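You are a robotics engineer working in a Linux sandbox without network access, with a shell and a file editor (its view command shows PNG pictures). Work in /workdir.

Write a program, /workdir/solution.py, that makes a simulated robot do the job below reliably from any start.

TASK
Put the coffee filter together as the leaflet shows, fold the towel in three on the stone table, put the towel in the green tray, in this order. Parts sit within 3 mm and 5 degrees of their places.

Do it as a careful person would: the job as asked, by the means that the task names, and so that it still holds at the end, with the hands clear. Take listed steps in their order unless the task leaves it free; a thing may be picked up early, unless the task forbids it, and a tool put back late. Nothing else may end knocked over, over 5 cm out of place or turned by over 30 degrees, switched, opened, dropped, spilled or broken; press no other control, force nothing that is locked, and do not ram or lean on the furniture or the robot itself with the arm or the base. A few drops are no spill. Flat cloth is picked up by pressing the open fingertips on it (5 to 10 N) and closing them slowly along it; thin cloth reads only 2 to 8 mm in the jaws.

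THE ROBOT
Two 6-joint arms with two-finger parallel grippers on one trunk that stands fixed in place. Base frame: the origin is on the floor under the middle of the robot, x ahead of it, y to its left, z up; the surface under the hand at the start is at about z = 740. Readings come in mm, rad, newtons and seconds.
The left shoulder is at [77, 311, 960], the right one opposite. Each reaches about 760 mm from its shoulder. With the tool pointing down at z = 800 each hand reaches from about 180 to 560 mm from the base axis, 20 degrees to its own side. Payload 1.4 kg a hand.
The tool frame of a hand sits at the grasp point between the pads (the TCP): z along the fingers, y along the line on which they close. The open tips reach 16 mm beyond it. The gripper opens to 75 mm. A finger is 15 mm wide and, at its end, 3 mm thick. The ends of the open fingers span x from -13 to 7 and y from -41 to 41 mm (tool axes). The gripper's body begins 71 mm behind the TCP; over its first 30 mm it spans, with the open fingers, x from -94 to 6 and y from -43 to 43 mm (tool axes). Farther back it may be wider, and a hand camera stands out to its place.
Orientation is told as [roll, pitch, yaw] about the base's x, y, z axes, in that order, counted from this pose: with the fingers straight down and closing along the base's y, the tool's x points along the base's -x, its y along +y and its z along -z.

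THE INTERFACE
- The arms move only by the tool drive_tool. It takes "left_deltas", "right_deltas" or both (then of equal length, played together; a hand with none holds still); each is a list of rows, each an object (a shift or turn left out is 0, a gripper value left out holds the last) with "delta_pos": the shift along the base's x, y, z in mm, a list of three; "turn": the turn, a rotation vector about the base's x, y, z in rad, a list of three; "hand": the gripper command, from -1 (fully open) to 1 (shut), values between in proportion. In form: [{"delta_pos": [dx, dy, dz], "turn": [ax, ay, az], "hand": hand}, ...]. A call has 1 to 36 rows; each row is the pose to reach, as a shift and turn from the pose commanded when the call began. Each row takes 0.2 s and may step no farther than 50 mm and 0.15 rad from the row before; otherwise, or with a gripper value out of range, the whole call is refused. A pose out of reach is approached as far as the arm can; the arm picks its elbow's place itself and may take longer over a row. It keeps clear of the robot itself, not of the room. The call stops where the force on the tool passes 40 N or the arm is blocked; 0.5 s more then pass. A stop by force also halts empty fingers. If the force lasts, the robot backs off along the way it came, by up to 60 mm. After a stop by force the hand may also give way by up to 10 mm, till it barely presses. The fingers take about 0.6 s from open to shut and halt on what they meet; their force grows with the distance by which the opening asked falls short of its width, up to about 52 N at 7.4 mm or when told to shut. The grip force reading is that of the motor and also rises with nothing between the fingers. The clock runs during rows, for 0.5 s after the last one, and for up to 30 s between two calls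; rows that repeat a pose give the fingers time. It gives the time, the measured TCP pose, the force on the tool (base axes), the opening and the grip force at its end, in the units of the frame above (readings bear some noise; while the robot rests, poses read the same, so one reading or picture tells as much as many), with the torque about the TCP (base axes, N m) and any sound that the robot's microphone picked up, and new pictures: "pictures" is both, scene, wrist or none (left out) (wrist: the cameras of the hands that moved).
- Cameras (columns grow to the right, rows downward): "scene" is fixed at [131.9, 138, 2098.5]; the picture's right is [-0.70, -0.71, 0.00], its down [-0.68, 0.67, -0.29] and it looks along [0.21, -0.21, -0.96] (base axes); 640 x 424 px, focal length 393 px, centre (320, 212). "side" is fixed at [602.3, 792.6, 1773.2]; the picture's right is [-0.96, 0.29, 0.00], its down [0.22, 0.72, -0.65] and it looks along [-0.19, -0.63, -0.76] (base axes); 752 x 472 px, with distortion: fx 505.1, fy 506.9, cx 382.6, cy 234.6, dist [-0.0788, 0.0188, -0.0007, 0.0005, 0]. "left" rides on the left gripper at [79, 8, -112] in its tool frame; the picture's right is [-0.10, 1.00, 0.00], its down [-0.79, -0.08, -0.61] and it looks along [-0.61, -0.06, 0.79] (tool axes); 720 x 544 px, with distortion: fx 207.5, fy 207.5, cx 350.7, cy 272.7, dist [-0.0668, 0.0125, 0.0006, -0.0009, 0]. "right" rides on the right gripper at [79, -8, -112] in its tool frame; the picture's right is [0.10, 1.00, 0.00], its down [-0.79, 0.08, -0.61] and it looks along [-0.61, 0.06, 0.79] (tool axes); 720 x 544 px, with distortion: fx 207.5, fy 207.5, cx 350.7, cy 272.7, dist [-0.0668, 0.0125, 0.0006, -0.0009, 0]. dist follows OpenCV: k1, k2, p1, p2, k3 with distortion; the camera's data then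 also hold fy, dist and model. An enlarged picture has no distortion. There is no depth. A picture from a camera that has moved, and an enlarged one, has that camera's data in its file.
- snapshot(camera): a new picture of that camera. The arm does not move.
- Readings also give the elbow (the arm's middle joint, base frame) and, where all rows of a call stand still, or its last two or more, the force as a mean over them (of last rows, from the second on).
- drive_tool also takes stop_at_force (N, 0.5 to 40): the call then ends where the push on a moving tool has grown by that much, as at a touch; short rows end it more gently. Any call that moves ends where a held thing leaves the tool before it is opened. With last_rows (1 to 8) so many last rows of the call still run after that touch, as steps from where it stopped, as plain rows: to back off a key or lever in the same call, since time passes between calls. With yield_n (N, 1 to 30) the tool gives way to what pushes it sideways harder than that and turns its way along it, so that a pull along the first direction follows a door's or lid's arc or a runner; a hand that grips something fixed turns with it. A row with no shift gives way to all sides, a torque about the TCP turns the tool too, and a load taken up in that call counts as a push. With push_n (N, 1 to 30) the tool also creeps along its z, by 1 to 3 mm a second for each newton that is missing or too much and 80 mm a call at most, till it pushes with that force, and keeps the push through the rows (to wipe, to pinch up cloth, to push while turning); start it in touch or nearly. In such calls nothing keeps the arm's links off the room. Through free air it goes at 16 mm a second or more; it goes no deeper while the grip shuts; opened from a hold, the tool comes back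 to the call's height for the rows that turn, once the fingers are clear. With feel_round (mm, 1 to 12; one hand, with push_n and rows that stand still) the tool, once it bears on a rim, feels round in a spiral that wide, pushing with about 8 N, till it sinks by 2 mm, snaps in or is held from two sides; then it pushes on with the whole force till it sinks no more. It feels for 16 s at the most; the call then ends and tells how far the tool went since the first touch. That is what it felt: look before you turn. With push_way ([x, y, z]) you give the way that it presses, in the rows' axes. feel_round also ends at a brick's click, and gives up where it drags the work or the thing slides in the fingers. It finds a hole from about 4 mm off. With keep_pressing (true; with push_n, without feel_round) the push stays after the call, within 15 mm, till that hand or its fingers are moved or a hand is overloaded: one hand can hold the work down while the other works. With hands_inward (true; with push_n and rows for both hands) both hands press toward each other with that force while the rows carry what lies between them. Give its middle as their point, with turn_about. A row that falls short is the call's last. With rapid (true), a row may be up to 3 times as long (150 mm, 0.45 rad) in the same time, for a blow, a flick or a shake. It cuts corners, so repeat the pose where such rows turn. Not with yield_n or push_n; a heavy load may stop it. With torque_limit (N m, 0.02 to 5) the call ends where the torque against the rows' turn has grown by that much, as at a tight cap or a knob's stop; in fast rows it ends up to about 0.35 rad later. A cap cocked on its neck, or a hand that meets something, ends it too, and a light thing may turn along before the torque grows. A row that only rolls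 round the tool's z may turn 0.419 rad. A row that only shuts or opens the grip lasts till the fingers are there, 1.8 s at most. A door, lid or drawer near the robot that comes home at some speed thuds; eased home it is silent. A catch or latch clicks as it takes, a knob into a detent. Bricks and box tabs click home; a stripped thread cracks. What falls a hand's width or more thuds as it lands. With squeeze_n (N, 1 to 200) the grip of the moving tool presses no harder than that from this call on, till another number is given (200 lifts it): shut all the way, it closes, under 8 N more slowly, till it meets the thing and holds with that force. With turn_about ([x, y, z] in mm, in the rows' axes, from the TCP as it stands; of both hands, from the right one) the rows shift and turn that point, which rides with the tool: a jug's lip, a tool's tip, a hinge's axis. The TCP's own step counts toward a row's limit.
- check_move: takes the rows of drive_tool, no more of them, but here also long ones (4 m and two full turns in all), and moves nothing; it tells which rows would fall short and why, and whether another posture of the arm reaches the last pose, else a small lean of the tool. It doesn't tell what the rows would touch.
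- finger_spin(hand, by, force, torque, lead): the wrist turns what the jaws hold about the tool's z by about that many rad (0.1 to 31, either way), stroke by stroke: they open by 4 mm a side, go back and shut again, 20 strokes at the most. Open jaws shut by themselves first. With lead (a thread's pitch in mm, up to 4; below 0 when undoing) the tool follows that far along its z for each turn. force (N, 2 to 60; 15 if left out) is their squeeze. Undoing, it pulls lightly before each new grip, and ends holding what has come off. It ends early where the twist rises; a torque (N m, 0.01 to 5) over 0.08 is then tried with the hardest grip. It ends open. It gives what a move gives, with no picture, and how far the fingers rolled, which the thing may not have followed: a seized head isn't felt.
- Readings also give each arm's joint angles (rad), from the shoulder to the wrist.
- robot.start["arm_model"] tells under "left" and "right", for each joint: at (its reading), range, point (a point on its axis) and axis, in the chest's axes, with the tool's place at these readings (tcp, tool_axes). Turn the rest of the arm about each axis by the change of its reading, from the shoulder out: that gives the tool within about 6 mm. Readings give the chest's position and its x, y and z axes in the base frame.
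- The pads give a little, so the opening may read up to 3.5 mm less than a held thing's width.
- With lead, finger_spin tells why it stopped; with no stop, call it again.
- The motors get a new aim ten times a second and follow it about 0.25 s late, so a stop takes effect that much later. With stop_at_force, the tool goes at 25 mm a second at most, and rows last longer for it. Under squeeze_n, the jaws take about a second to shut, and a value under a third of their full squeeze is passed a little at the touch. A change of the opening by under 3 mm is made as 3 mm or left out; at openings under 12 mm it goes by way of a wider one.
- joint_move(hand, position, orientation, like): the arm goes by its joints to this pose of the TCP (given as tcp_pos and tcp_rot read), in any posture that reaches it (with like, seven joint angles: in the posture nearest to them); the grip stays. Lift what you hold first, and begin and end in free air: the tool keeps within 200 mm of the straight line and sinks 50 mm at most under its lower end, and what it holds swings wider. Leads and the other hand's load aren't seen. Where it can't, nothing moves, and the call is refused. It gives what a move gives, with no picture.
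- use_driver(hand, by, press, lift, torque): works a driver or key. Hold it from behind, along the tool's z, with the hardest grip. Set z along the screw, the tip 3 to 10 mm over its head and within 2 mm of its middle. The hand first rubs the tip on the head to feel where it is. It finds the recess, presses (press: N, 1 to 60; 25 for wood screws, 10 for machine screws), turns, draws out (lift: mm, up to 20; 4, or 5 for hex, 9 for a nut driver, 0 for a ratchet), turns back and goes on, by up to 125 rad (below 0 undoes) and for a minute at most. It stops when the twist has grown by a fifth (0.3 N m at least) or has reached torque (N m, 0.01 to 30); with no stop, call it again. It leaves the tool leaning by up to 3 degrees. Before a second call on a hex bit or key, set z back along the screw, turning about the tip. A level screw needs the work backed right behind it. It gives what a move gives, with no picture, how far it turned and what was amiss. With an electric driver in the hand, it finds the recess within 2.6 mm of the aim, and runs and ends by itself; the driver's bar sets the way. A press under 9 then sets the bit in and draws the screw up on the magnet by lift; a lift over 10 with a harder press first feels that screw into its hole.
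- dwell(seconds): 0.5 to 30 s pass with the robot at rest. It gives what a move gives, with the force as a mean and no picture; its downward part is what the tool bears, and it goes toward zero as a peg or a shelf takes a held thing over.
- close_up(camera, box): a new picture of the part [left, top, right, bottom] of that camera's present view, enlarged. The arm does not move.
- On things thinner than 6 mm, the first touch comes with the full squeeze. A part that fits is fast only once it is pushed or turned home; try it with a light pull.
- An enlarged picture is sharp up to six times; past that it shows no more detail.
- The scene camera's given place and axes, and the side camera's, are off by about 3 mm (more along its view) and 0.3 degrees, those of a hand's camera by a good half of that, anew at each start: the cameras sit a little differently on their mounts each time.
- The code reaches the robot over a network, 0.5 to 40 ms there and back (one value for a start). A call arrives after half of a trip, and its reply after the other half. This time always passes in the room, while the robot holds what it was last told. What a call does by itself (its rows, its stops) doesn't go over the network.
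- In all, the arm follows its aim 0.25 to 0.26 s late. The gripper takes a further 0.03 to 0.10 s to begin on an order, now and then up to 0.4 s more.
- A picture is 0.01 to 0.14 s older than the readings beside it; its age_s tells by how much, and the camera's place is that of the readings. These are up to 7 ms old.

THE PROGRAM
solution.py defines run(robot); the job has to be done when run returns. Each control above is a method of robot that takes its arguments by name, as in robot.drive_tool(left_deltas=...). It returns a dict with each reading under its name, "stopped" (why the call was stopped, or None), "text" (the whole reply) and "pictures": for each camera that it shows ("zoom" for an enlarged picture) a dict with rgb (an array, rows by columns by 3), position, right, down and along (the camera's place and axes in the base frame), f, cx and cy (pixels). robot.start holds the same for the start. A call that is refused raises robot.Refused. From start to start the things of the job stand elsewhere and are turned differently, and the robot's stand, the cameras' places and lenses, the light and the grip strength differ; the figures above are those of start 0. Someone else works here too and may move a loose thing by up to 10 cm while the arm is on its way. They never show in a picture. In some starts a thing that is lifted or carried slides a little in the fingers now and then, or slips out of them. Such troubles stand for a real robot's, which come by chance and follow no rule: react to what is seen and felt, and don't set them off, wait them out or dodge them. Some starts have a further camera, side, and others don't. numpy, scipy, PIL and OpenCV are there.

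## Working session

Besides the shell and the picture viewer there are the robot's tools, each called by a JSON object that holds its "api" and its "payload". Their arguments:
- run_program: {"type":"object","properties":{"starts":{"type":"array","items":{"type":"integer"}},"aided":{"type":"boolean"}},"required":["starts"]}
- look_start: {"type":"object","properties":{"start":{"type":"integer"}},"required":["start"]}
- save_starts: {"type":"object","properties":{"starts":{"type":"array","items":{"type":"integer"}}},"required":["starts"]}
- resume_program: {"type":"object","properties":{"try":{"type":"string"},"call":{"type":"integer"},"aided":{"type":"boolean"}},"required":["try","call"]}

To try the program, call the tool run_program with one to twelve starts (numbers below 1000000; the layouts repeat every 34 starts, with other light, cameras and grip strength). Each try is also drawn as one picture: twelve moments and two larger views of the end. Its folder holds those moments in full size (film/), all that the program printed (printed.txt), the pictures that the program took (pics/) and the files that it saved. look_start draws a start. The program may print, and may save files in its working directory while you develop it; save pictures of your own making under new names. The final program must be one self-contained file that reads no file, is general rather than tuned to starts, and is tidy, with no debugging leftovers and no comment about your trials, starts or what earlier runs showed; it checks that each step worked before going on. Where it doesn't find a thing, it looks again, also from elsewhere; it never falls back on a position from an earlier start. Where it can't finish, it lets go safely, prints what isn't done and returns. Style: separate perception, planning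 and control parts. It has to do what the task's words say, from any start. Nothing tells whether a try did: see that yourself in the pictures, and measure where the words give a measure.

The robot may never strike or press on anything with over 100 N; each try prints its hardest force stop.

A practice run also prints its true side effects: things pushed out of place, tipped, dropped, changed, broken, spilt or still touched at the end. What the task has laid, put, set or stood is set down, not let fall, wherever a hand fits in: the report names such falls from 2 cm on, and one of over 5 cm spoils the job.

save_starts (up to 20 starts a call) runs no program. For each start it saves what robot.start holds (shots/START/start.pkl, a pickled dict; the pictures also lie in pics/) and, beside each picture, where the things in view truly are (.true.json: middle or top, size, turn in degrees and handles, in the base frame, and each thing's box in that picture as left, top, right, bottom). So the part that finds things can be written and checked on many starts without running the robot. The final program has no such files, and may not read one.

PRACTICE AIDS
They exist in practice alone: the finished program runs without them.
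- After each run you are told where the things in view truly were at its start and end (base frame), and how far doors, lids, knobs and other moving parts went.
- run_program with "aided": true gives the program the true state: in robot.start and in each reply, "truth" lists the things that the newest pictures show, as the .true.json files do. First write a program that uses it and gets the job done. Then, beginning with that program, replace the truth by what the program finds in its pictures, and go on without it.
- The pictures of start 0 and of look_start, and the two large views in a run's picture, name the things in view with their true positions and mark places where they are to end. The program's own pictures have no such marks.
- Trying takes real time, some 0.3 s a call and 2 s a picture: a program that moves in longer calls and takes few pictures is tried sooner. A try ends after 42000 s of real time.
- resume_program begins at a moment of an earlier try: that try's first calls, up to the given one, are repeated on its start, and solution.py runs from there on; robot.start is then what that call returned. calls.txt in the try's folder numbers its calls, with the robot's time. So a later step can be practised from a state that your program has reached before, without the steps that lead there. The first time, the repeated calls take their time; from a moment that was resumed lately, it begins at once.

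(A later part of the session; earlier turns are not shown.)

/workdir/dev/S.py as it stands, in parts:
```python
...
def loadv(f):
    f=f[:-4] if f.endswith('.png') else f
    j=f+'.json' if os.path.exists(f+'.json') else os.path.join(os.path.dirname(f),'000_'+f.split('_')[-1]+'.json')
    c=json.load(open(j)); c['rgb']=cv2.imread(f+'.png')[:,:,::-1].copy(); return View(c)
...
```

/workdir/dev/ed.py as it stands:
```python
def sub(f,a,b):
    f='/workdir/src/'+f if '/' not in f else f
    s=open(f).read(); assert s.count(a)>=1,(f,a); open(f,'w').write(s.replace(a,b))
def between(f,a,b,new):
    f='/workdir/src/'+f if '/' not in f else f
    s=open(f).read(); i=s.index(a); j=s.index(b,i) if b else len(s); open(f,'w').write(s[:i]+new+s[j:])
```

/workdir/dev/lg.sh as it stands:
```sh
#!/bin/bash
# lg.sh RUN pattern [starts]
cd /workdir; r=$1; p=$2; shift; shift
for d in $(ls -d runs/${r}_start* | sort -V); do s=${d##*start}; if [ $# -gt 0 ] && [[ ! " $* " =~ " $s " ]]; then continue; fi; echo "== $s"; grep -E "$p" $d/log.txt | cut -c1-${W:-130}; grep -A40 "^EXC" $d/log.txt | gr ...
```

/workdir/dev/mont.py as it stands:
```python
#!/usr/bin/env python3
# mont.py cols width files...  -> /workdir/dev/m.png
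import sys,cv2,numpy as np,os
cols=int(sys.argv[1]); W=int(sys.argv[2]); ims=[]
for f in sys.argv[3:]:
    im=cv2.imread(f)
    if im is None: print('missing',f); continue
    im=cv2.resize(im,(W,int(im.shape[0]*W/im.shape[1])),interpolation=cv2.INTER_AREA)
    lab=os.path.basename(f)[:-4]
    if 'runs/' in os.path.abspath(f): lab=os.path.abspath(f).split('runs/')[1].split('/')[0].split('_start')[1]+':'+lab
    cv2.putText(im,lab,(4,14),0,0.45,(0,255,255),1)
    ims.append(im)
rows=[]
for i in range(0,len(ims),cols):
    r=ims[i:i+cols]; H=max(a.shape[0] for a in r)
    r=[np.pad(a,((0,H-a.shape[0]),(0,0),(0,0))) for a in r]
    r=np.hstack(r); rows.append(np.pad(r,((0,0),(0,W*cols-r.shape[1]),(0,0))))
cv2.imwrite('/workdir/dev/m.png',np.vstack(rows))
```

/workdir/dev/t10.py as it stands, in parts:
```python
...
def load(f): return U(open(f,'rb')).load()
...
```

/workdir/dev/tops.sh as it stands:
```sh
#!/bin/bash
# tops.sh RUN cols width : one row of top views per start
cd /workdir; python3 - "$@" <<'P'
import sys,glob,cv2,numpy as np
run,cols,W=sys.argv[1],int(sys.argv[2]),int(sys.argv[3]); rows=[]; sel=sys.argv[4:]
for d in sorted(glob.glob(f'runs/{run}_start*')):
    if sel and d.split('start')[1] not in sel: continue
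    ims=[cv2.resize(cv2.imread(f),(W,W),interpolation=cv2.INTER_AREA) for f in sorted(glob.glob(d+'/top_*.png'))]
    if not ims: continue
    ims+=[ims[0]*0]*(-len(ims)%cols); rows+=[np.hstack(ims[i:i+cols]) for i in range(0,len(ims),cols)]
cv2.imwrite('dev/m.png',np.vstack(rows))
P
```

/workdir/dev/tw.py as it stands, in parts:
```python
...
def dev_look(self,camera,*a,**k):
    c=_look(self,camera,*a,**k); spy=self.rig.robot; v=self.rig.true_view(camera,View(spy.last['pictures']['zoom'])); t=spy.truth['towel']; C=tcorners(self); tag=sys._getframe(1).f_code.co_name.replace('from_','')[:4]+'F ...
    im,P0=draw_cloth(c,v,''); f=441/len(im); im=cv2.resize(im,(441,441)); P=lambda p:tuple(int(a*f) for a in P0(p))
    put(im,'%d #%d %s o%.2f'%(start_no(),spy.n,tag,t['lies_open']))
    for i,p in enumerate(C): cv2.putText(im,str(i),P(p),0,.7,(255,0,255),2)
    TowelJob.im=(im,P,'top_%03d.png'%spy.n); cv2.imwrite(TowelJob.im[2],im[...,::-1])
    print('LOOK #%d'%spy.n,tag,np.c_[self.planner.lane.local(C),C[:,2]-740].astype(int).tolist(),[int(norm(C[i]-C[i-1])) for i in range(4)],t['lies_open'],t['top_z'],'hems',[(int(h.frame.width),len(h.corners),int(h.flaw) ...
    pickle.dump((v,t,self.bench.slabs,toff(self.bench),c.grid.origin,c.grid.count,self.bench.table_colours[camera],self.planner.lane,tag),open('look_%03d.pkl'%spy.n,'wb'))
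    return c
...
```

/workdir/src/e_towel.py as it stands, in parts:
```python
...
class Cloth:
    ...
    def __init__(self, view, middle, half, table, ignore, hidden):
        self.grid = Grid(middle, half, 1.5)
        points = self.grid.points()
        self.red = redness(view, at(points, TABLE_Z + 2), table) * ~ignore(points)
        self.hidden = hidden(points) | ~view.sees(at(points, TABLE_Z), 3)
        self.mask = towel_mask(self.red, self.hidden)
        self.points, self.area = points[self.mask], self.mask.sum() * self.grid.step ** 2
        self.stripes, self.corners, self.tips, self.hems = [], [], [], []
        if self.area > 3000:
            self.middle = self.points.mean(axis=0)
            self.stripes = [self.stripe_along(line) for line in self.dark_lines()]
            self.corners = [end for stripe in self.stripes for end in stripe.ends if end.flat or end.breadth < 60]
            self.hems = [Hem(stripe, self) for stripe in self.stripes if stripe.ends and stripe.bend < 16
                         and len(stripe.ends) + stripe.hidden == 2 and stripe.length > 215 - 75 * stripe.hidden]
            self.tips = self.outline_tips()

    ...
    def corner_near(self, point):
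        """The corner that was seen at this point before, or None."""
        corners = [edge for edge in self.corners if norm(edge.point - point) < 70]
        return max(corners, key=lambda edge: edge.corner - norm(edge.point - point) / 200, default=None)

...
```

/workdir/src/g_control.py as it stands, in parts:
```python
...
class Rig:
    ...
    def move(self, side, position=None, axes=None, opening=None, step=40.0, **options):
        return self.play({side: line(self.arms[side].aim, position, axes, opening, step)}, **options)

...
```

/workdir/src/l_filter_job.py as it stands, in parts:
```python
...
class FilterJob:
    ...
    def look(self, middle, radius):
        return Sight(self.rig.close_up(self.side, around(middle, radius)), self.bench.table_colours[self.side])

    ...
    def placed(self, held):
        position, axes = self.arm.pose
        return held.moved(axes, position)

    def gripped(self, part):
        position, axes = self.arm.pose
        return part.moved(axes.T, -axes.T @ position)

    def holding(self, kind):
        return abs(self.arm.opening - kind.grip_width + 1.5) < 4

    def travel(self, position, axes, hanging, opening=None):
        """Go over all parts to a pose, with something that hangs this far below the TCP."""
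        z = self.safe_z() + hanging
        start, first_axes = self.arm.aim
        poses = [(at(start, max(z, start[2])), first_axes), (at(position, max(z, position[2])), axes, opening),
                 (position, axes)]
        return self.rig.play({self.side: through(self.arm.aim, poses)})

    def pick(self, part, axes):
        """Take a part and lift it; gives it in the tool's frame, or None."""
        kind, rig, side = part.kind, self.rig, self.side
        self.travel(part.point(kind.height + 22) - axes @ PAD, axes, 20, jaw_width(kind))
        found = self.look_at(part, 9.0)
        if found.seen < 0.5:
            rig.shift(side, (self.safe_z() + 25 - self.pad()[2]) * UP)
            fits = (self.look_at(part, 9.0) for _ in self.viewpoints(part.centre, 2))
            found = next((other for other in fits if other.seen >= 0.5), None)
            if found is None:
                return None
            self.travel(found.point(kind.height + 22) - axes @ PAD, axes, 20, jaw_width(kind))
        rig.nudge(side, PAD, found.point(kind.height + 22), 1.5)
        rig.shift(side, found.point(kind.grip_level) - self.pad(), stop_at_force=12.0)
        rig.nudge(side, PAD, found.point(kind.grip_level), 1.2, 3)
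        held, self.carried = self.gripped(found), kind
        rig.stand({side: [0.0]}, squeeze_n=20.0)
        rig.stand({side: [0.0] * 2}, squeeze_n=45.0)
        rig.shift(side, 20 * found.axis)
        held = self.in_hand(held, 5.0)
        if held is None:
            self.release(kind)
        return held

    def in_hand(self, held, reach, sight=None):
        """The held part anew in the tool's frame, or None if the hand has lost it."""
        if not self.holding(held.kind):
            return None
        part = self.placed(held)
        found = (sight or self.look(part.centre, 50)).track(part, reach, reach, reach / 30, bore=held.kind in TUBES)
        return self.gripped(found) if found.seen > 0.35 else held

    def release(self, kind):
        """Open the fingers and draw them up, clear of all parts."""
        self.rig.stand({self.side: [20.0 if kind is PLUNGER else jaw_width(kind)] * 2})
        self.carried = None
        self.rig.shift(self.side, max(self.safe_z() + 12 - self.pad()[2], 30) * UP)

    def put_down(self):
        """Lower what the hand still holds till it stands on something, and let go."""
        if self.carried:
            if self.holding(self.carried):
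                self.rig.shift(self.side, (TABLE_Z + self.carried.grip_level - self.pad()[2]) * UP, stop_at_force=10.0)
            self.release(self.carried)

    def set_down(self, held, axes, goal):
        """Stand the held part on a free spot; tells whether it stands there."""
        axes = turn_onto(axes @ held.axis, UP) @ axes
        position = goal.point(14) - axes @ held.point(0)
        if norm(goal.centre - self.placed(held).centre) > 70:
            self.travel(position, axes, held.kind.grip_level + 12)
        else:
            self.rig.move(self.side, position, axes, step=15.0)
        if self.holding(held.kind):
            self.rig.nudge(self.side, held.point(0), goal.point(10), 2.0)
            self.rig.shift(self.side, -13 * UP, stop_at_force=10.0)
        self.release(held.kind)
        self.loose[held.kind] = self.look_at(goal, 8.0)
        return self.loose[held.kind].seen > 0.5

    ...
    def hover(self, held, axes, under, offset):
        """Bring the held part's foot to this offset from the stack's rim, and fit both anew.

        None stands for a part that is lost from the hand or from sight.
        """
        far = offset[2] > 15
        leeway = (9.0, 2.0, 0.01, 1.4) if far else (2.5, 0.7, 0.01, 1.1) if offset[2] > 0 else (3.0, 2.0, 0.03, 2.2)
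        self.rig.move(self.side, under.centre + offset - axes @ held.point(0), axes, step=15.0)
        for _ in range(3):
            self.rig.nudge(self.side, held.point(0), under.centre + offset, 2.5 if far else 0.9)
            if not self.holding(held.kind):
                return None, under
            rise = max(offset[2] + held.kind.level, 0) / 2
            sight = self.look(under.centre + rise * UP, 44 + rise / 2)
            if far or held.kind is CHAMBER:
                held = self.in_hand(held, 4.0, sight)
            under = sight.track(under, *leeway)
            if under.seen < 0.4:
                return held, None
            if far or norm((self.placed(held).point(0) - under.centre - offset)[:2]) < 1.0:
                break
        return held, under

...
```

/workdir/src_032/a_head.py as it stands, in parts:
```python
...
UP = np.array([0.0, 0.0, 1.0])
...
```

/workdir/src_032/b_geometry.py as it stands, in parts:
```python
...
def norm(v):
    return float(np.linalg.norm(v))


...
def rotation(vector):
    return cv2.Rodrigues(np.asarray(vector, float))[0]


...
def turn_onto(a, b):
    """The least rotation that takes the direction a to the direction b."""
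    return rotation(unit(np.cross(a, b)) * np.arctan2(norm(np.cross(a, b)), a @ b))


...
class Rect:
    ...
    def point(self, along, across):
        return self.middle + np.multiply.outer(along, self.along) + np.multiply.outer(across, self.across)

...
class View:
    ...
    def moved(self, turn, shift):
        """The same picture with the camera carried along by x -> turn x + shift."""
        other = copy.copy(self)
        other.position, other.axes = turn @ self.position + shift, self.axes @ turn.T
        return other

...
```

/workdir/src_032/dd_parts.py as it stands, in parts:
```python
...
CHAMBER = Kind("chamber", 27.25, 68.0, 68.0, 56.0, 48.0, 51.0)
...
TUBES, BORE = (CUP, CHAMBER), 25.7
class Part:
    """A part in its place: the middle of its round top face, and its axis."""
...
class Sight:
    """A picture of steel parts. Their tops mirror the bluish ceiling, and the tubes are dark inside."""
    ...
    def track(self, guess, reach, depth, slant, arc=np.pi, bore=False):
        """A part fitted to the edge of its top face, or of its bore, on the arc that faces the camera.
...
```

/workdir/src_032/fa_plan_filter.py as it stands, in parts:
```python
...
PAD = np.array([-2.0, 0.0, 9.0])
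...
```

```bash
cd /workdir; grep -E '^#(9[1-9]|1[0-2][0-9]) ' runs/038_start37/log.txt | cut -c1-170; python3 dev/mont.py 4 420 runs/038_start37/p_{091,102,106,117}.jpg; cat src/dd_parts.py src/fa_plan_filter.py
```

```text
#92 t=97/141 l[1] [272.5, 187.4, 842.9] F[2.0, -1.9, -0.1] op 74.9 
#94 t=100/144 l[5] [271.2, 197.2, 799.6] F[-0.3, -0.5, 0.5] op 74.9 {'stop_at_force': 12.0}
#96 t=102/147 l[1] [271.3, 193.0, 801.3] F[0.3, 0.0, 0.1] op 74.9 
#98 t=104/150 l[1] [272.3, 192.3, 801.8] F[1.6, -0.2, 0.3] op 55.1 {'squeeze_n': 20.0}
#99 t=105/152 l[2] [272.2, 192.3, 801.8] F[1.7, -0.6, -0.9] op 54.8 {'squeeze_n': 45.0}
#100 t=106/154 l[2] [271.0, 188.7, 821.6] F[-0.5, 0.8, -1.8] op 54.8 
#103 t=110/162 l[12] [458.2, 274.7, 886.5] F[-0.6, -0.1, 0.5] op 53.8 
#104 t=111/164 l[1] [459.3, 272.3, 889.8] F[3.8, 0.0, 0.0] op 53.8 
#107 t=113/168 l[2] [463.0, 272.3, 878.8] F[-3.3, 0.0, 18.7] op 53.8 
#109 t=115/172 l[1] [459.1, 273.0, 872.1] F[-2.3, 0.9, 29.3] op 53.8 
#111 t=116/177 l[1] [458.4, 273.7, 871.2] F[-3.8, 0.4, 31.2] op 53.8 
#113 t=118/181 l[1] [454.5, 272.7, 868.6] F[-4.0, 1.0, 28.4] op 54.8 
#115 t=120/184 l[1] [452.2, 273.1, 863.8] F[-4.6, 0.0, 10.7] op 54.1 
#119 t=122/190 l[3] [472.2, 272.2, 882.2] F[-0.4, -0.4, -3.0] op 54.1 
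#120 t=125/195 l[12] [269.3, 241.8, 820.4] F[0.0, 0.2, 0.3] op 54.1 
#122 t=127/198 l[1] [276.4, 238.6, 814.9] F[-2.4, 0.8, -0.6] op 54.1 
#124 t=129/202 l[2] [276.8, 236.4, 811.7] F[0.4, 0.1, -2.5] op 54.1 {'stop_at_force': 10.0} stopped in row 2 (left hand): the force on the tool changed by as much as was 
#125 t=130/204 l[2] [277.0, 236.3, 812.7] F[-1.8, 0.6, -0.7] op 74.9 
#126 t=132/206 l[6] [275.9, 237.5, 869.2] F[-0.7, 1.0, -1.0] op 74.9 
#129 t=135/210 l[10] [167.5, 333.3, 1034.4] F[-1.1, 0.1, -1.6] op 74.9 


# ======================================================================== perception: the filter's parts

class Kind:
    """A part's measures, from its foot: its round top face, its grip and its seat above the cup's foot."""

    def __init__(self, name, radius, level, height, grip_width, grip_level, seat):
        self.name, self.radius, self.level, self.height = name, radius, level, height
        self.grip_width, self.grip_level, self.seat = grip_width, grip_level, seat


CUP = Kind("cup", 27.25, 58.0, 58.0, 56.0, 38.0, 0.0)
CHAMBER = Kind("chamber", 27.25, 68.0, 68.0, 56.0, 48.0, 51.0)
PLUNGER = Kind("plunger", 22.35, 3.0, 50.0, 13.0, 46.0, 58.0)
LID = Kind("lid", 27.25, 8.0, 26.0, 16.0, 21.0, 112.0)
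TUBES, BORE = (CUP, CHAMBER), 25.7


class Part:
    """A part in its place: the middle of its round top face, and its axis."""

    def __init__(self, kind, centre, axis=UP, seen=0.0):
        self.kind, self.centre, self.axis, self.seen = kind, np.array(centre, float), unit(axis), seen

    @property
    def tilt(self):
        return float(np.arccos(np.clip(self.axis[2], -1, 1)))

    @property
    def lowest(self):
        return self.point(0)[2] - 24 * np.sin(self.tilt)

    def point(self, level):
        return self.centre + (level - self.kind.level) * self.axis

    def moved(self, turn, shift):
        return Part(self.kind, turn @ self.centre + shift, turn @ self.axis, self.seen)

    def post(self):
        """An upright cylinder round the part: x, y, radius and top."""
        slant = np.sin(self.tilt)
        return (*self.point(self.kind.height / 2)[:2], self.kind.radius + slant * self.kind.height / 2,
                self.point(self.kind.height)[2] + slant * self.kind.radius)


class Sight:
    """A picture of steel parts. Their tops mirror the bluish ceiling, and the tubes are dark inside."""

    def __init__(self, view, table):
        colours = Colours(view, table, 1.0)
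        self.view = view
        self.shine = np.clip((colours.blue - colours.red) / 0.15, -0.3, 1.5) * (1 - colours.tray)
        self.dark = -np.log(colours.relative.mean(axis=-1) + 0.03) / 2

    def discs(self, middle):
        """The rays from the camera to the round steel faces near a place, the clearest first."""
        grid = Grid(middle, 280, 2.0)
        shine = np.clip(1.5 * sample(self.shine, grid.pixels(self.view, BOARD_Z + 35)), 0, 1)
        radii = np.hypot(*np.mgrid[-19:20, -19:20]) * grid.step
        inside, ring = (cv2.filter2D(shine, -1, (mask / mask.sum()).astype(np.float32))
                        for mask in (radii < 23, (radii > 31) & (radii < 38)))
        score, rays = cv2.GaussianBlur(inside - 1.2 * ring, (0, 0), 2), []
        while score.max() > 0.2 and len(rays) < 7:
            cell = cv2.minMaxLoc(score)[3]
            rays.append(unit(at(grid.world(cell), BOARD_Z + 35) - self.view.position))
            cv2.circle(score, cell, 19, 0, -1)
        return rays

    def shows_knob(self, plunger):
        """Whether the round edge of the plunger's knob shows against the smooth inside of the chamber."""
        spokes = at(heading(np.arange(24) * np.pi / 12), 0)[:, None] * np.arange(4.0, 7.6, 0.5)[:, None]
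        rings = (plunger.point(PLUNGER.height) + at(shift, 0) + spokes
                 for shift in itertools.product(range(-5, 6), repeat=2))
        return any(np.percentile(np.ptp(sample(self.dark, self.view.project(ring)), axis=1), 15) > 0.1 for ring in rings)

    def track(self, guess, reach, depth, slant, arc=np.pi, bore=False):
        """A part fitted to the edge of its top face, or of its bore, on the arc that faces the camera.

        The guess may be off by reach sideways, depth along its axis and slant in tilt.
        """
        view, cue, radius = (self.view, self.dark, BORE) if bore else (self.view, self.shine, guess.kind.radius)
        x = first = np.r_[guess.centre, guess.axis[:2] / guess.axis[2]]
        angles = np.linspace(-arc, arc, 90, endpoint=False)[:, None]

        def misfit(x):
            axis = unit([x[3], x[4], 1])
            hits = view.position + rays * ((x[:3] - view.position) @ axis / (rays @ axis))[:, None]
            return np.linalg.norm(hits - x[:3], axis=1) - radius

        for search in np.geomspace(reach, 1.2, 4):
            axis = unit([x[3], x[4], 1])
            aside = unit(np.cross(axis, view.position - x[:3]))
            spokes = np.cos(angles) * np.cross(aside, axis) + np.sin(angles) * aside
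            radii = radius + np.arange(-search - 1, search + 1, 0.1)
            pixels = view.project(x[:3] + spokes[:, None] * radii[:, None])
            sums = np.cumsum(sample(cue, pixels), axis=1) / 10
            inner, outer = sums[:, 10:-10] - sums[:, :-20], sums[:, 20:] - sums[:, 10:-10]
            drop = (inner - outer) * soft((inner - 0.25) / 0.3)
            good = (drop.max(axis=1) > 0.22) & view.sees(x[:3] + radius * spokes, 8)
            if good.sum() < 12:
                return Part(guess.kind, guess.centre, guess.axis)
            rays = view.rays(pixels[good, drop.argmax(axis=1)[good] + 10])
            x = fit(misfit, x, first, [reach, reach, depth, slant, slant], search / 5, 4)
        return Part(guess.kind, x[:3], [x[3], x[4], 1], float(np.sum(abs(misfit(x)) < 0.35)) / len(angles))


# ======================================================================== planning: the filter

PAD = np.array([-2.0, 0.0, 9.0])
CLEARANCE = 35.0
PLATFORM_X, PLATFORM_Z = 175.0, 858.0


def jaw_width(kind):
    return min(kind.grip_width + 22, FULL_OPENING)


def post_gap(points, posts):
    """The distance of points from the posts and from the robot's platform."""
    x, y, z = np.moveaxis(points, -1, 0)
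    gaps = [outside(np.hypot(x - px, y - py) - radius, z - top) for px, py, radius, top in posts]
    return np.min(gaps + [outside(x - PLATFORM_X, z - PLATFORM_Z)], axis=0)


def hand_gap(position, axes, opening, posts):
    """The least gap round a hand with its jaws at this opening."""
    half = opening / 2
    balls = np.array([(-3, half + 1, 9, 8), (-5, half + 2, -10, 11), (-10, half + 2, -38, 17), (-22, half + 2, -22, 12),
                      (-45, half + 2, -48, 16), (-20, 25, -88, 24), (-72, 25, -88, 24), (-42, 0, -125, 62),
                      (*CAMERA, 28)])
    balls = np.r_[balls, balls * [1, -1, 1, 1]]
    middles = position[..., None, :] + np.swapaxes(axes @ balls[:, :3].T, -1, -2)
    return np.min(post_gap(middles, posts) - balls[:, 3], axis=-1)


def in_sight(position, axes, point, posts):
    """Whether the camera of a hand in this pose has a free view of a point."""
    eye = position + axes @ CAMERA
    ray = point + (eye - point)[..., None, :] * np.linspace(0.1, 0.9, 17)[:, None]
    return post_gap(ray, [post for post in posts if norm(point[:2] - post[:2]) > 20]).min(axis=-1) > 3


class FilterPlanner:
    """Chooses the cup's site, and how the hand is turned to take and to set each part."""

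    TILTS = np.arange(-0.6, 1.11, 0.1)[:, None]
    TURNS = np.linspace(-1.8, 1.8, 19)

    def __init__(self, room, arms):
        self.room, self.arms, self.board = room, arms, room.board
        self.arm = min(arms.values(), key=lambda arm: norm(arm.kinematics.base - room.board.middle))

    def holds(self, part, others, lift):
        """Hand attitudes on a part, by tilt and turn, and the worth of each from its seat up to lift."""
        yaws = self.arm.kinematics.bearing(part.centre) + self.TURNS
        axes = turn_onto(UP, part.axis) @ attitude(0.0, -self.TILTS, yaws)
        worth, posts = [], [other.post() for other in others]
        for level in (0.0, lift):
            position = part.point(part.kind.grip_level + level) - axes @ PAD
            space = np.nan_to_num(self.room.ball_space(self.arm, arm_balls(self.arm, position, axes)))
            room = np.minimum(hand_gap(position, axes, jaw_width(part.kind), posts), space - 3)
            worth.append(np.where(self.arm.reaches(position, axes) & (room > 0), np.minimum(room, 12), -np.inf))
        return axes, (np.min(worth, axis=0) + 6 * in_sight(position, axes, part.centre, posts)
                      - 20 * abs(self.TILTS - 0.3) - 2 * abs(self.TURNS))

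    def grasps(self, part, goal, others):
        """Pairs of attitudes in which the hand takes a part and sets it in its goal, the best first."""
        under = [other for other in others if norm((other.centre - goal.centre)[:2]) < 20]
        entry = max([other.point(other.kind.height)[2] - goal.point(0)[2] for other in under] + [0.0])
        take, take_worth = self.holds(part, others, CLEARANCE)
        give, give_worth = self.holds(goal, [other for other in others if other not in under], entry + CLEARANCE)
        worth = take_worth + give_worth.max(axis=1, keepdims=True)
        if under:
            worth[(self.TILTS[:, 0] < 0.15) | (self.TILTS[:, 0] > (0.75 if part.kind is CHAMBER else 0.55))] = -np.inf
        order = zip(*np.unravel_index(np.argsort(-worth, axis=None), worth.shape))
        return [(take[i, j], give[i, give_worth[i].argmax()]) for i, j in order if np.isfinite(worth[i, j])]

    def standing(self, kind, xy):
        return Part(kind, at(xy, (BOARD_Z if self.board.distance(xy) < 0 else TABLE_Z) + kind.level))

    def likeness(self, part, foot):
        """How well a fit shows, and how well its height suits a part with its foot so high over the ground."""
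        ground = part.point(0) - foot * UP
        on_board = (part.tilt < 0.07 or foot) and self.board.distance(ground) < 3
        error = part.lowest - foot - (BOARD_Z if on_board else TABLE_Z)
        return part.seen - (error / 12) ** 2 - (part.tilt > 0.5)

    def stands_firm(self, cup):
        """Whether the cup stands level and clear of the board's edge, even if it is nudged outward."""
        outward = heading(self.arm.kinematics.bearing(cup.centre))
        edges = self.board.distance(cup.point(0)[:2] + np.outer([0, 10], outward))
        return cup.tilt < 0.06 and (edges.max() < -14 or edges.min() > 30)

    def can_build(self, cup, others):
        """Whether the hand can set the other parts on the cup where it stands."""
        tilts = abs(self.TILTS[:, 0] - 0.35) < 0.2
        return self.stands_firm(cup) and all(
            np.isfinite(self.holds(seated(kind, cup), others, CLEARANCE + 25)[1][tilts]).any() for kind in (CHAMBER, LID))

    def drawback(self, cup):
        """How far a site is from the arm's steadiest reach, and how much it is in the towel's way."""
        xy = cup.point(0)[:2]
        lane_side = np.sign(self.board.local(self.room.tray.middle)[1])
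        return max(abs(norm(xy - self.arm.kinematics.base) - 360) - 50, 0) + max(lane_side * self.board.local(xy)[1], 0)

    def spots(self, part, others):
        """A part as it would stand on the free spots of the board, the nearest or, for the cup, the best first."""
        spots = [self.standing(part.kind, xy) for xy in self.board.point(*np.mgrid[-125:126:8, -40:41:8].reshape(2, -1))
                 if all(norm(xy - other.post()[:2]) > other.post()[2] + part.kind.radius + 15 for other in others)]
        return sorted(spots, key=lambda spot: norm((spot.point(0) - part.point(0))[:2])
                      + (8 * self.drawback(spot) - 2 * min(-self.board.distance(spot.centre), 35) if part.kind is CUP else 0))

    def look_routes(self, point, z, others):
        """Routes to poses from which the hand's camera looks down on a point at a slant, from several sides."""
        bearing, posts = self.arm.kinematics.bearing(point), [other.post() for other in others]
        for turn in (0, 0.8, -0.8, 1.5, -1.5):
            for back in (10, 60, -30, 110):
                way = [stance(point[:2] - back * heading(bearing + turn), z, bearing + turn)]
                route = Route(self.room, self.arms, {self.arm.side: way}, 45.0, 0.25)
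                if route.lack <= 0 and in_sight(*(poses[-1] for poses in route.poses[self.arm.side]), point, posts):
                    yield route
                    break


def seated(kind, cup):
    """A part of this kind in its place on the cup."""
    return Part(kind, cup.point(kind.seat + kind.level), cup.axis)
```

View /workdir/dev/m.png

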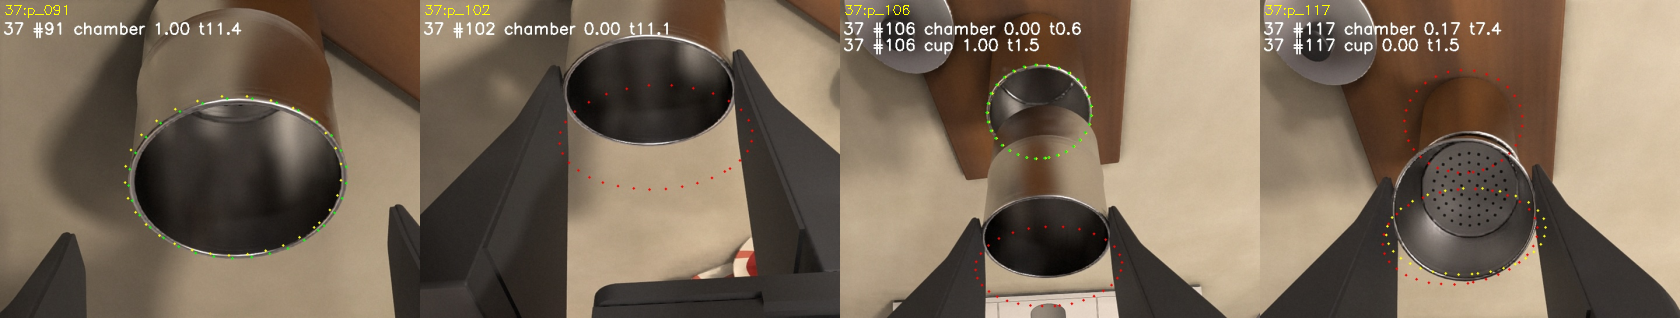

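```bash
cd /workdir; W=150 ./dev/lg.sh 038 'PINCH|HANG|SPREAD|TROUBLE|WIPE' 70 | cut -c1-125; ./dev/tops.sh 038 7 270 70
```

```text
== 70
PINCH #309 left tip V- b35 w62 op 2.9 tilt 0.49 err [ 6.4 -3.5 -1.4]
HANG #313 est 406 true 419 {'left': (3, 30, 2.5)}
PINCH #322 right flat V- b58 w36 op 2.9 tilt 0.11 err [-1.9 -1.5 -0.1]
SPREAD #329 326 359 {'left': (3, 26, 2.9), 'right': (1, 59, 2.9)} [(345, 2.6), (364, 3.4)] hang 122 of 312
HANG #339 est 403 true 361 {'right': (1, 54, 2.9)}
PINCH #347 left tip V- b47 w48 op 3.2 tilt 0.12 err [ 1.3 -2.4 -2.8]
SPREAD #354 323 371 {'left': (3, 11, 3.2), 'right': (1, 61, 2.9)} [(360, 3.0), (376, 7.1)] hang 153 of 314
PINCH #364 left flat V- b45 w36 op 2.2 tilt 0.10 err [ 1.3  9.2 -3.5]
SPREAD #376 195 347 {'left': (2, 23, 2.2), 'right': (1, 59, 2.9)} [(338, 1.8), (352, 3.2)] hang 225 of 405
PINCH #386 right flat V- b66 w36 op 6.5 tilt 0.10 err [-0.  -8.8  4.5]
SPREAD #400 195 394 {'left': (2, 24, 2.2), 'right': (0, 15, 2.9)} [(379, 2.7), (399, 4.6)] hang 205 of 404
HANG #410 est 420 true 353 {'right': (0, 18, 2.5)}
PINCH #420 left tip V- b27 w62 op 13.3 tilt 0.11 err [ 1.  -4.  -3.5]
SPREAD #427 340 366 {'left': (2, 23, 2.9), 'right': (0, 15, 2.9)} [(354, 3.0), (371, 7.0)] hang 207 of 302
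HANG #437 est 405 true 368 {'right': (0, 18, 2.5)}
PINCH #446 left tip V- b45 w48 op 11.5 tilt 0.14 err [ 2.9 -9.8 -1.1]
SPREAD #451 325 310 {'left': (2, 48, 4.3), 'right': (0, 15, 2.5)} [(315, 3.7)] hang 210 of 312
HANG #461 est 388 true 337 {'left': (2, 44, 4.0)}
PINCH #470 right tip V- b44 w48 op 2.9 tilt 0.13 err [2.8 2.8 0.1]
SPREAD #479 308 383 {'left': (2, 49, 4.0), 'right': (0, 18, 3.2)} [(369, 3.0), (388, 6.9)] hang 160 of 326
HANG #492 est 349 true 363 {'left': (2, 43, 4.0)}
PINCH #503 right tip V- b49 w48 op 5.0 tilt 0.13 err [1.8 6.7 1.7]
HANG #507 est 367 true 327 {'right': (1, 38, 4.3)}
PINCH #515 left flat V- b53 w36 op 2.2 tilt 0.13 err [-0.2  2.7 -2.2]
SPREAD #523 287 335 {'left': (2, 34, 2.2), 'right': (1, 37, 4.3)} [(329, 1.8), (340, 4.2)] hang 212 of 407
HANG #536 est 393 true 415 {'left': (2, 28, 1.8)}
PINCH #545 right tip V- b32 w62 op 4.0 tilt 0.10 err [-1.2 -4.3  0. ]
SPREAD #554 313 419 {'left': (2, 32, 1.8), 'right': (0, 23, 3.6)} [(405, 1.7), (424, 3.4)] hang 182 of 322
HANG #567 est 489 true 424 {'left': (2, 29, 1.8)}
PINCH #576 right tip V- b16 w62 op 3.2 tilt 0.10 err [-0.6 -2.5 -1.4]
SPREAD #583 370 426 {'left': (2, 31, 1.8), 'right': (0, 14, 3.6)} [(412, 2.2), (431, 3.6)] hang 169 of 281
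HANG #596 est 499 true 426 {'left': (2, 28, 1.8)}
PINCH #606 right tip V- b15 w62 op 4.0 tilt 0.09 err [-0.8  0.5 -0.4]
SPREAD #614 370 428 {'left': (2, 30, 1.8), 'right': (0, 16, 3.6)} [(412, 1.7), (433, 3.6)] hang 162 of 281
PINCH #626 left flat V- b55 w36 op 2.2 tilt 0.11 err [ 1.9  7.1 -3.5]
SPREAD #635 195 270 {'left': (3, 38, 2.2), 'right': (0, 17, 3.6)} [(263, 1.1), (275, 3.9)] hang 253 of 407
PINCH #645 right end V- b55 w48 op 1.8 tilt 0.12 err [-0.9 -1.4  0.6]
SPREAD #661 195 446 {'left': (3, 37, 2.2), 'right': (1, 27, 1.8)} [(432, 1.4), (451, 3.1)] hang 187 of 404
PINCH #672 left flat V- b54 w36 op 2.2 tilt 0.10 err [-0.8  6.5 -2.3]
SPREAD #683 195 314 {'left': (2, 19, 2.2), 'right': (1, 28, 1.8)} [(310, 2.1), (319, 4.8)] hang 258 of 406
PINCH #693 right flat V- b48 w36 op 2.5 tilt 0.09 err [-2.7 -6.8 -2.5]
SPREAD #709 195 442 {'left': (2, 20, 2.2), 'right': (0, 24, 2.5)} [(427, 1.9), (447, 4.0)] hang 178 of 405
PINCH #721 right flat V- b52 w36 op 1.8 tilt 0.23 err [ 7.8  0.1 -0.7]
run>run>run>run>dev_g>    if J.rig.robot.t>DEV.get('limit',1e9)+60: raise SystemError('time')>SystemError: time>
```

View /workdir/dev/m.png

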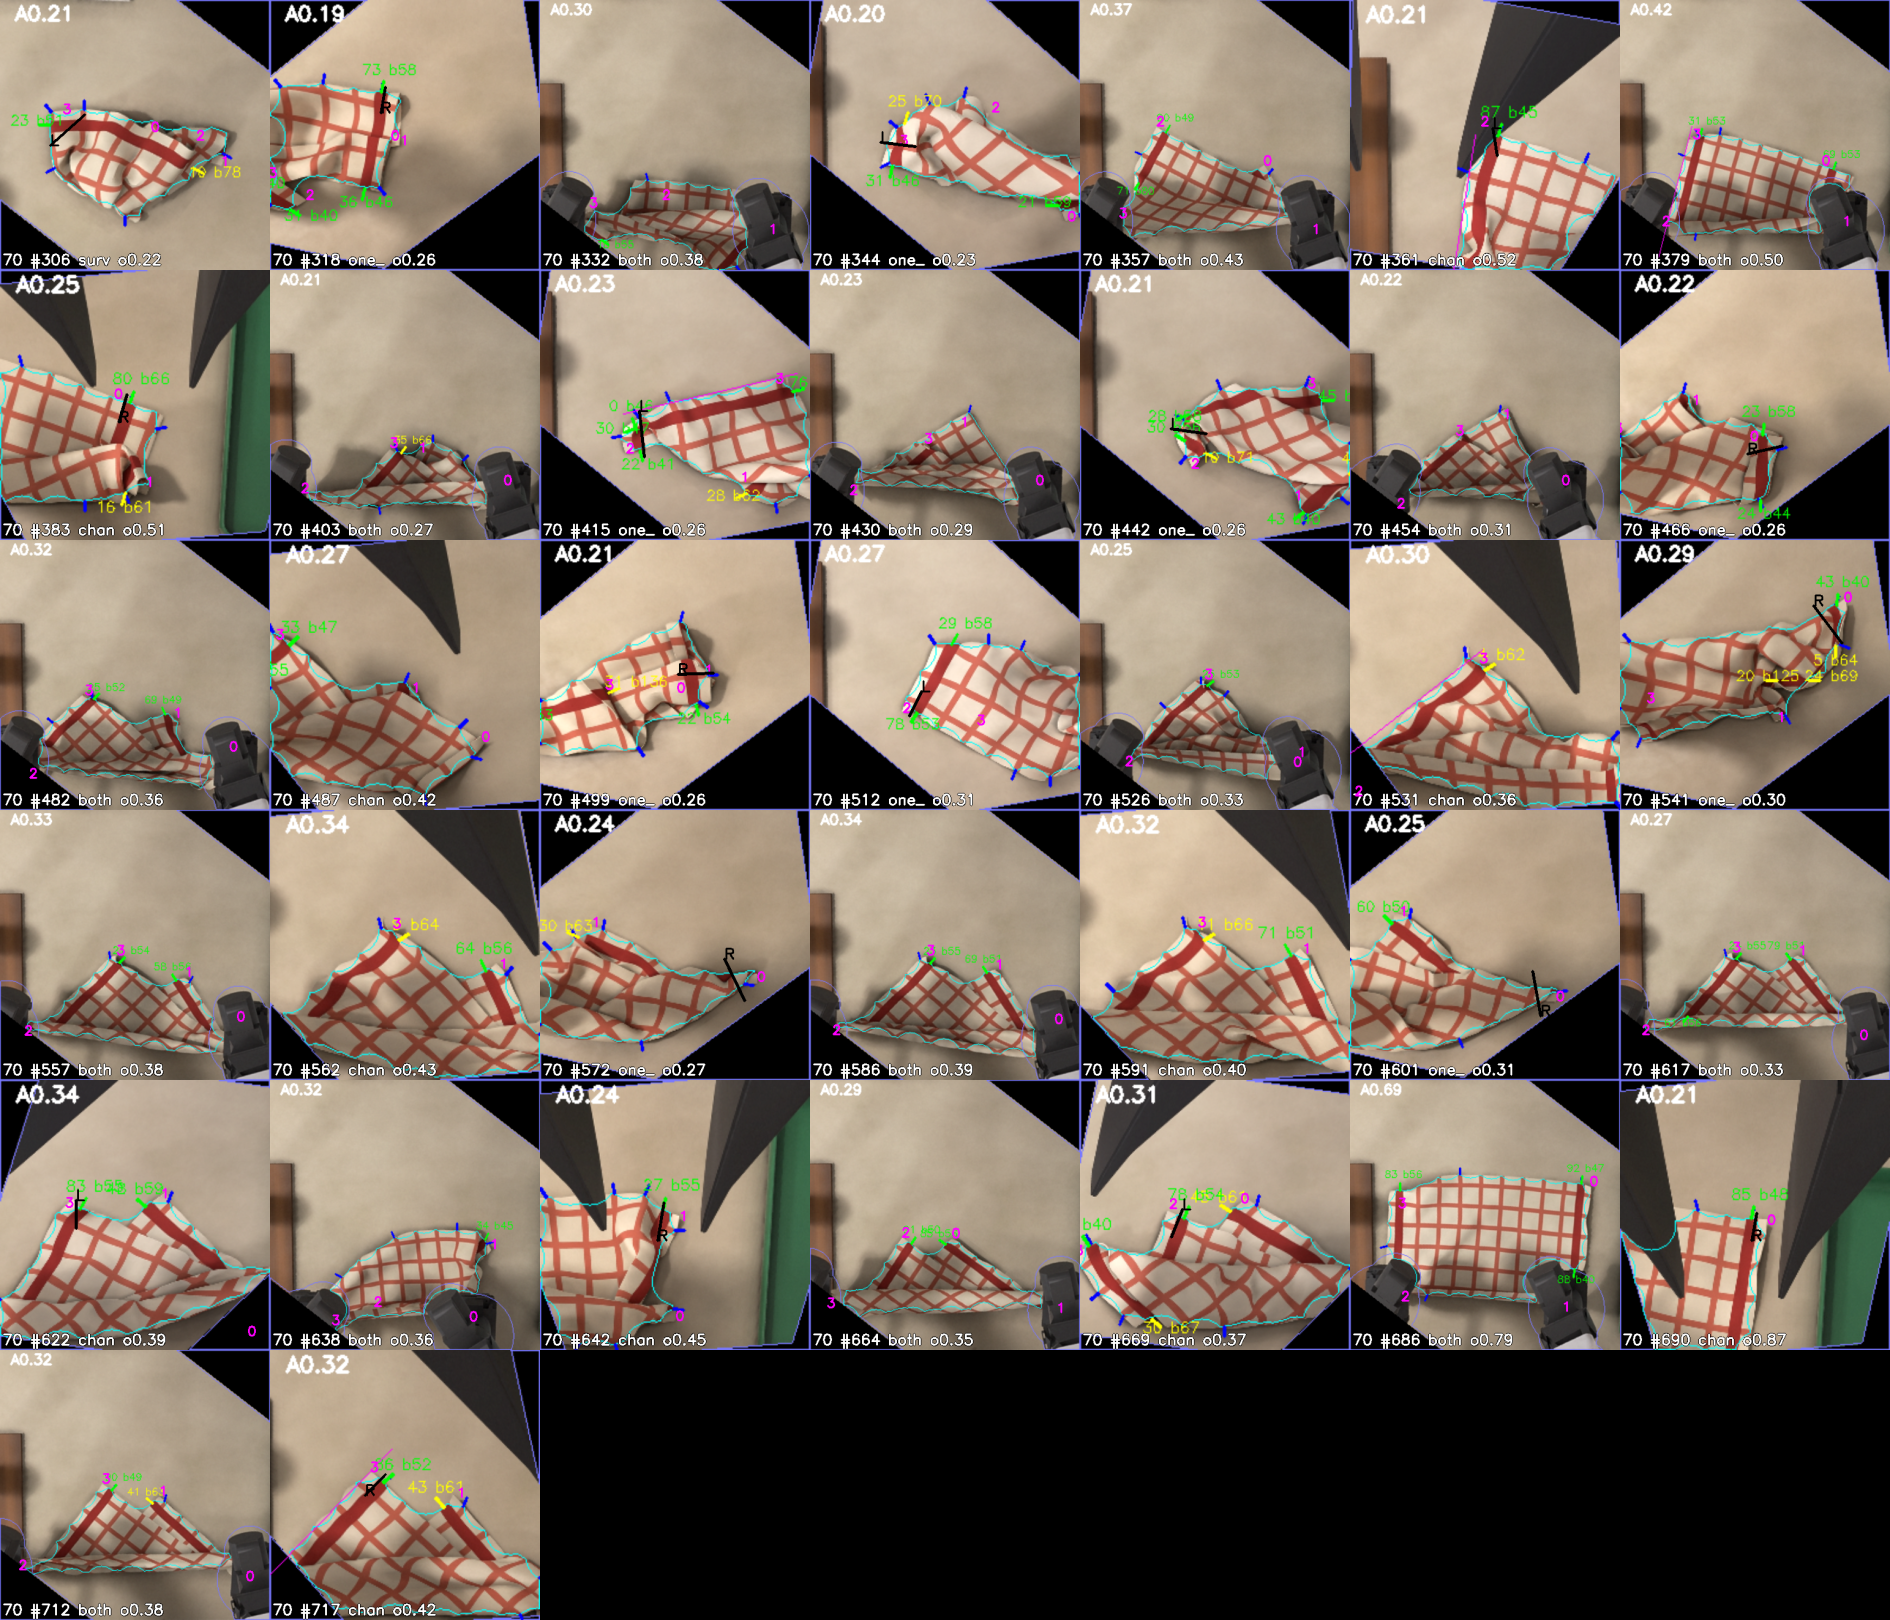

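```bash
cd /workdir/dev; cat ed.py; cat > /tmp/p.py <<'P'
from ed import *
sub('l_filter_job.py','''        held = self.in_hand(held, 5.0)
        if held is None:
            self.release(kind)
        return held
''','''        held = self.in_hand(held, 5.0)
        if held is None or not is_firm(held):
            self.put_down()
            return None
        return held
''')
between('l_filter_job.py','        part = self.placed(held)\n        found = (sight','    def release(','''        sight, bore = sight or self.look(self.placed(held).centre, 50), held.kind in TUBES
        found = sight.track(self.placed(held), reach, reach, reach / 30, bore=bore)
        if found.seen < 0.5 and bore:
            fits = [sight.track(self.placed(guess), 5.0, 5.0, 0.15, bore=True) for guess in slips(held)]
            found = max([found] + [part for part in fits if part.seen > 0.5], key=lambda part: part.seen)
        return self.gripped(found) if found.seen > 0.35 else held

''')
sub('fa_plan_filter.py','''def post_gap(points''','''def slips(held):
    """Where a part, given in the tool's frame, may be after it has slid or swung between the pads."""
    for slide, swing in itertools.product((0, 7, 14, 21), (0, -0.25, 0.25, -0.5, 0.5)):
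        turn = rotation([0, swing, 0])
        yield held.moved(turn, PAD - turn @ (PAD + slide * held.axis))


def is_firm(held):
    """Whether a part, given in the tool's frame, still lies deep enough between the pads."""
    return (PAD - held.point(held.kind.grip_level)) @ held.axis < 9


def post_gap(points''')
sub('l_filter_job.py','''        axes = turn_onto(axes @ held.axis, UP) @ axes
        position = goal.point(14) - axes @ held.point(0)
        if norm(goal.centre - self.placed(held).centre) > 70:
            self.travel(position, axes, held.kind.grip_level + 12)
        else:
            self.rig.move(self.side, position, axes, step=15.0)
        if self.holding(held.kind):
''','''        if norm(goal.centre - self.placed(held).centre) > 70:
            self.travel(goal.point(32) - axes @ held.point(0), axes, held.kind.grip_level + 12)
            held = self.in_hand(held, 4.0) or held
        if self.holding(held.kind):
            axes = turn_onto(axes @ held.axis, UP) @ axes
            self.rig.move(self.side, goal.point(14) - axes @ held.point(0), axes, step=15.0)
''')
sub('l_filter_job.py','''            under = sight.track(under, *leeway)
            if under.seen < 0.4:
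''','''            under = sight.track(under, *leeway)
            if under.seen < 0.4 or not is_firm(held):
''')
sub('e_towel.py','''        corners = [edge for edge in self.corners if norm(edge.point - point) < 70]
''','''        corners = [end for stripe in self.stripes for end in stripe.ends
                   if norm(end.point - point) < (70 if end in self.corners else 35)]
''')
sub('./tw.py',"'FH'[self.by_hem]*(self.folded or self.by_hem)","'F'*bool(self.folded)+'H'*bool(self.by_hem)")
P
PYTHONPATH=. python3 /tmp/p.py; cat > t38.py <<'P'
from S import *
import re
# wide in-hand search on the slid chamber of run 038 start 37
d='/workdir/runs/038_start37/'
print(sorted(os.listdir(d+'pics'))[40:70])
P
python3 t38.py; sed -n 1,140p ../src/b_geometry.py | grep -nE '^def |^class |    def '
```

```text
def sub(f,a,b):
    f='/workdir/src/'+f if '/' not in f else f
    s=open(f).read(); assert s.count(a)>=1,(f,a); open(f,'w').write(s.replace(a,b))
def between(f,a,b,new):
    f='/workdir/src/'+f if '/' not in f else f
    s=open(f).read(); i=s.index(a); j=s.index(b,i) if b else len(s); open(f,'w').write(s[:i]+new+s[j:])
['062_zoom.json', '062_zoom.png', '065_zoom.json', '065_zoom.png', '069_zoom.json', '069_zoom.png', '072_zoom.json', '072_zoom.png', '077_zoom.json', '077_zoom.png', '091_zoom.json', '091_zoom.png', '102_zoom.json', '102_zoom.png', '106_zoom.json', '106_zoom.png', '119_zoom.json', '119_zoom.png', '124_zoom.json', '124_zoom.png', '136_zoom.json', '136_zoom.png', '137_left.json', '137_left.png', '149_zoom.json', '149_zoom.png', '152_zoom.json', '152_zoom.png', '156_zoom.json', '156_zoom.png']
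5:def unit(v):
10:def norm(v):
14:def by_worth(entry):
18:def rotation(vector):
22:def rotvec(matrix):
26:def turn_onto(a, b):
31:def attitude(roll=0.0, pitch=0.0, yaw=0.0):
38:def yaw_of(axes):
42:def heading(angle):
46:def angle_of(v):
50:def wrap(angle, period=2 * np.pi):
54:def left_of(v):
58:def at(xy, z):
63:def fit(errors, x, mean, spread, scale, rounds=5):
74:class Rect:
77:    def __init__(self, middle, angle, length, width):
82:    def point(self, along, across):
85:    def local(self, xy):
88:    def distance(self, xy):
93:    def corners(self):
98:class View:
101:    def __init__(self, picture):
111:    def moved(self, turn, shift):
117:    def project(self, points):
129:    def sees(self, points, margin=0):
134:    def pixels(self, points):
138:    def rays(self, pixels):
```

```bash
cd /workdir/dev; cat > t38.py <<'P'
from S import *
d='/workdir/runs/038_start37/'
B,n,T=pickle.load(open(d+'ck_cal.pkl','rb')); rig=B.rig
def tool(v):
    l=rig.lenses['left']; R=v.axes.T@l.axes if hasattr(v,'axes') else None
    return v.position-R@l.position,R
names=sorted(f for f in os.listdir(d+'pics') if f.endswith('zoom.png'))
k=[i for i,f in enumerate(names) if f.startswith('119')][0]
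v0,v1,v2=(loadv(d+'pics/'+f) for f in names[k:k+3]); print(names[k:k+3],vars(v0).keys())
p,R=tool(v0); s0=Sight(v0,B.table_colours['left'])
g=Part(CHAMBER,p+R@PAD+22*(R@[0,0,1])*0-22*UP,UP); f=s0.track(g,12,8,.3); print('first',f.seen,np.degrees(f.tilt),f.centre-g.centre)
ax=R.T@f.axis; held=Part(CHAMBER,PAD+20*ax,ax)
for v in (v1,v2):
    p,R=tool(v); s=Sight(v,B.table_colours['left']); t=time.time()
    fits=[s.track(g.moved(R,p),5.,5.,.15,bore=True) for g in slips(held)]; print([round(q.seen,2) for q in fits],round(time.time()-t,2))
    b=max(fits,key=lambda q:q.seen).moved(R.T,-R.T@p); print(b.centre-held.centre,np.degrees(norm(b.axis-held.axis)),is_firm(b),is_firm(held))
P
python3 t38.py
```

```text
['119_zoom.png', '124_zoom.png', '136_zoom.png'] dict_keys(['rgb', 'position', 'axes', 'focal', 'centre', 'dist', 'size'])
first 0.7111111111111111 12.124346289648926 [ 4.06 -6.06 17.28]
[0.0, 0.54, 0.0, 0.26, 0.0, 0.98, 0.99, 0.97, 0.71, 0.11, 0.99, 0.99, 0.98, 0.98, 0.97, 0.98, 0.98, 0.99, 0.98, 0.99] 0.07
[ 0.27  0.04 21.51] 2.4366137183315275 False True
[0.19, 0.54, 0.11, 0.58, 0.0, 0.23, 0.54, 0.2, 0.58, 0.17, 0.49, 0.59, 0.22, 0.58, 0.17, 0.36, 0.48, 0.18, 0.59, 0.11] 0.08
[ 3.15 -0.27 11.74] 44.753847189163054 False True
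```

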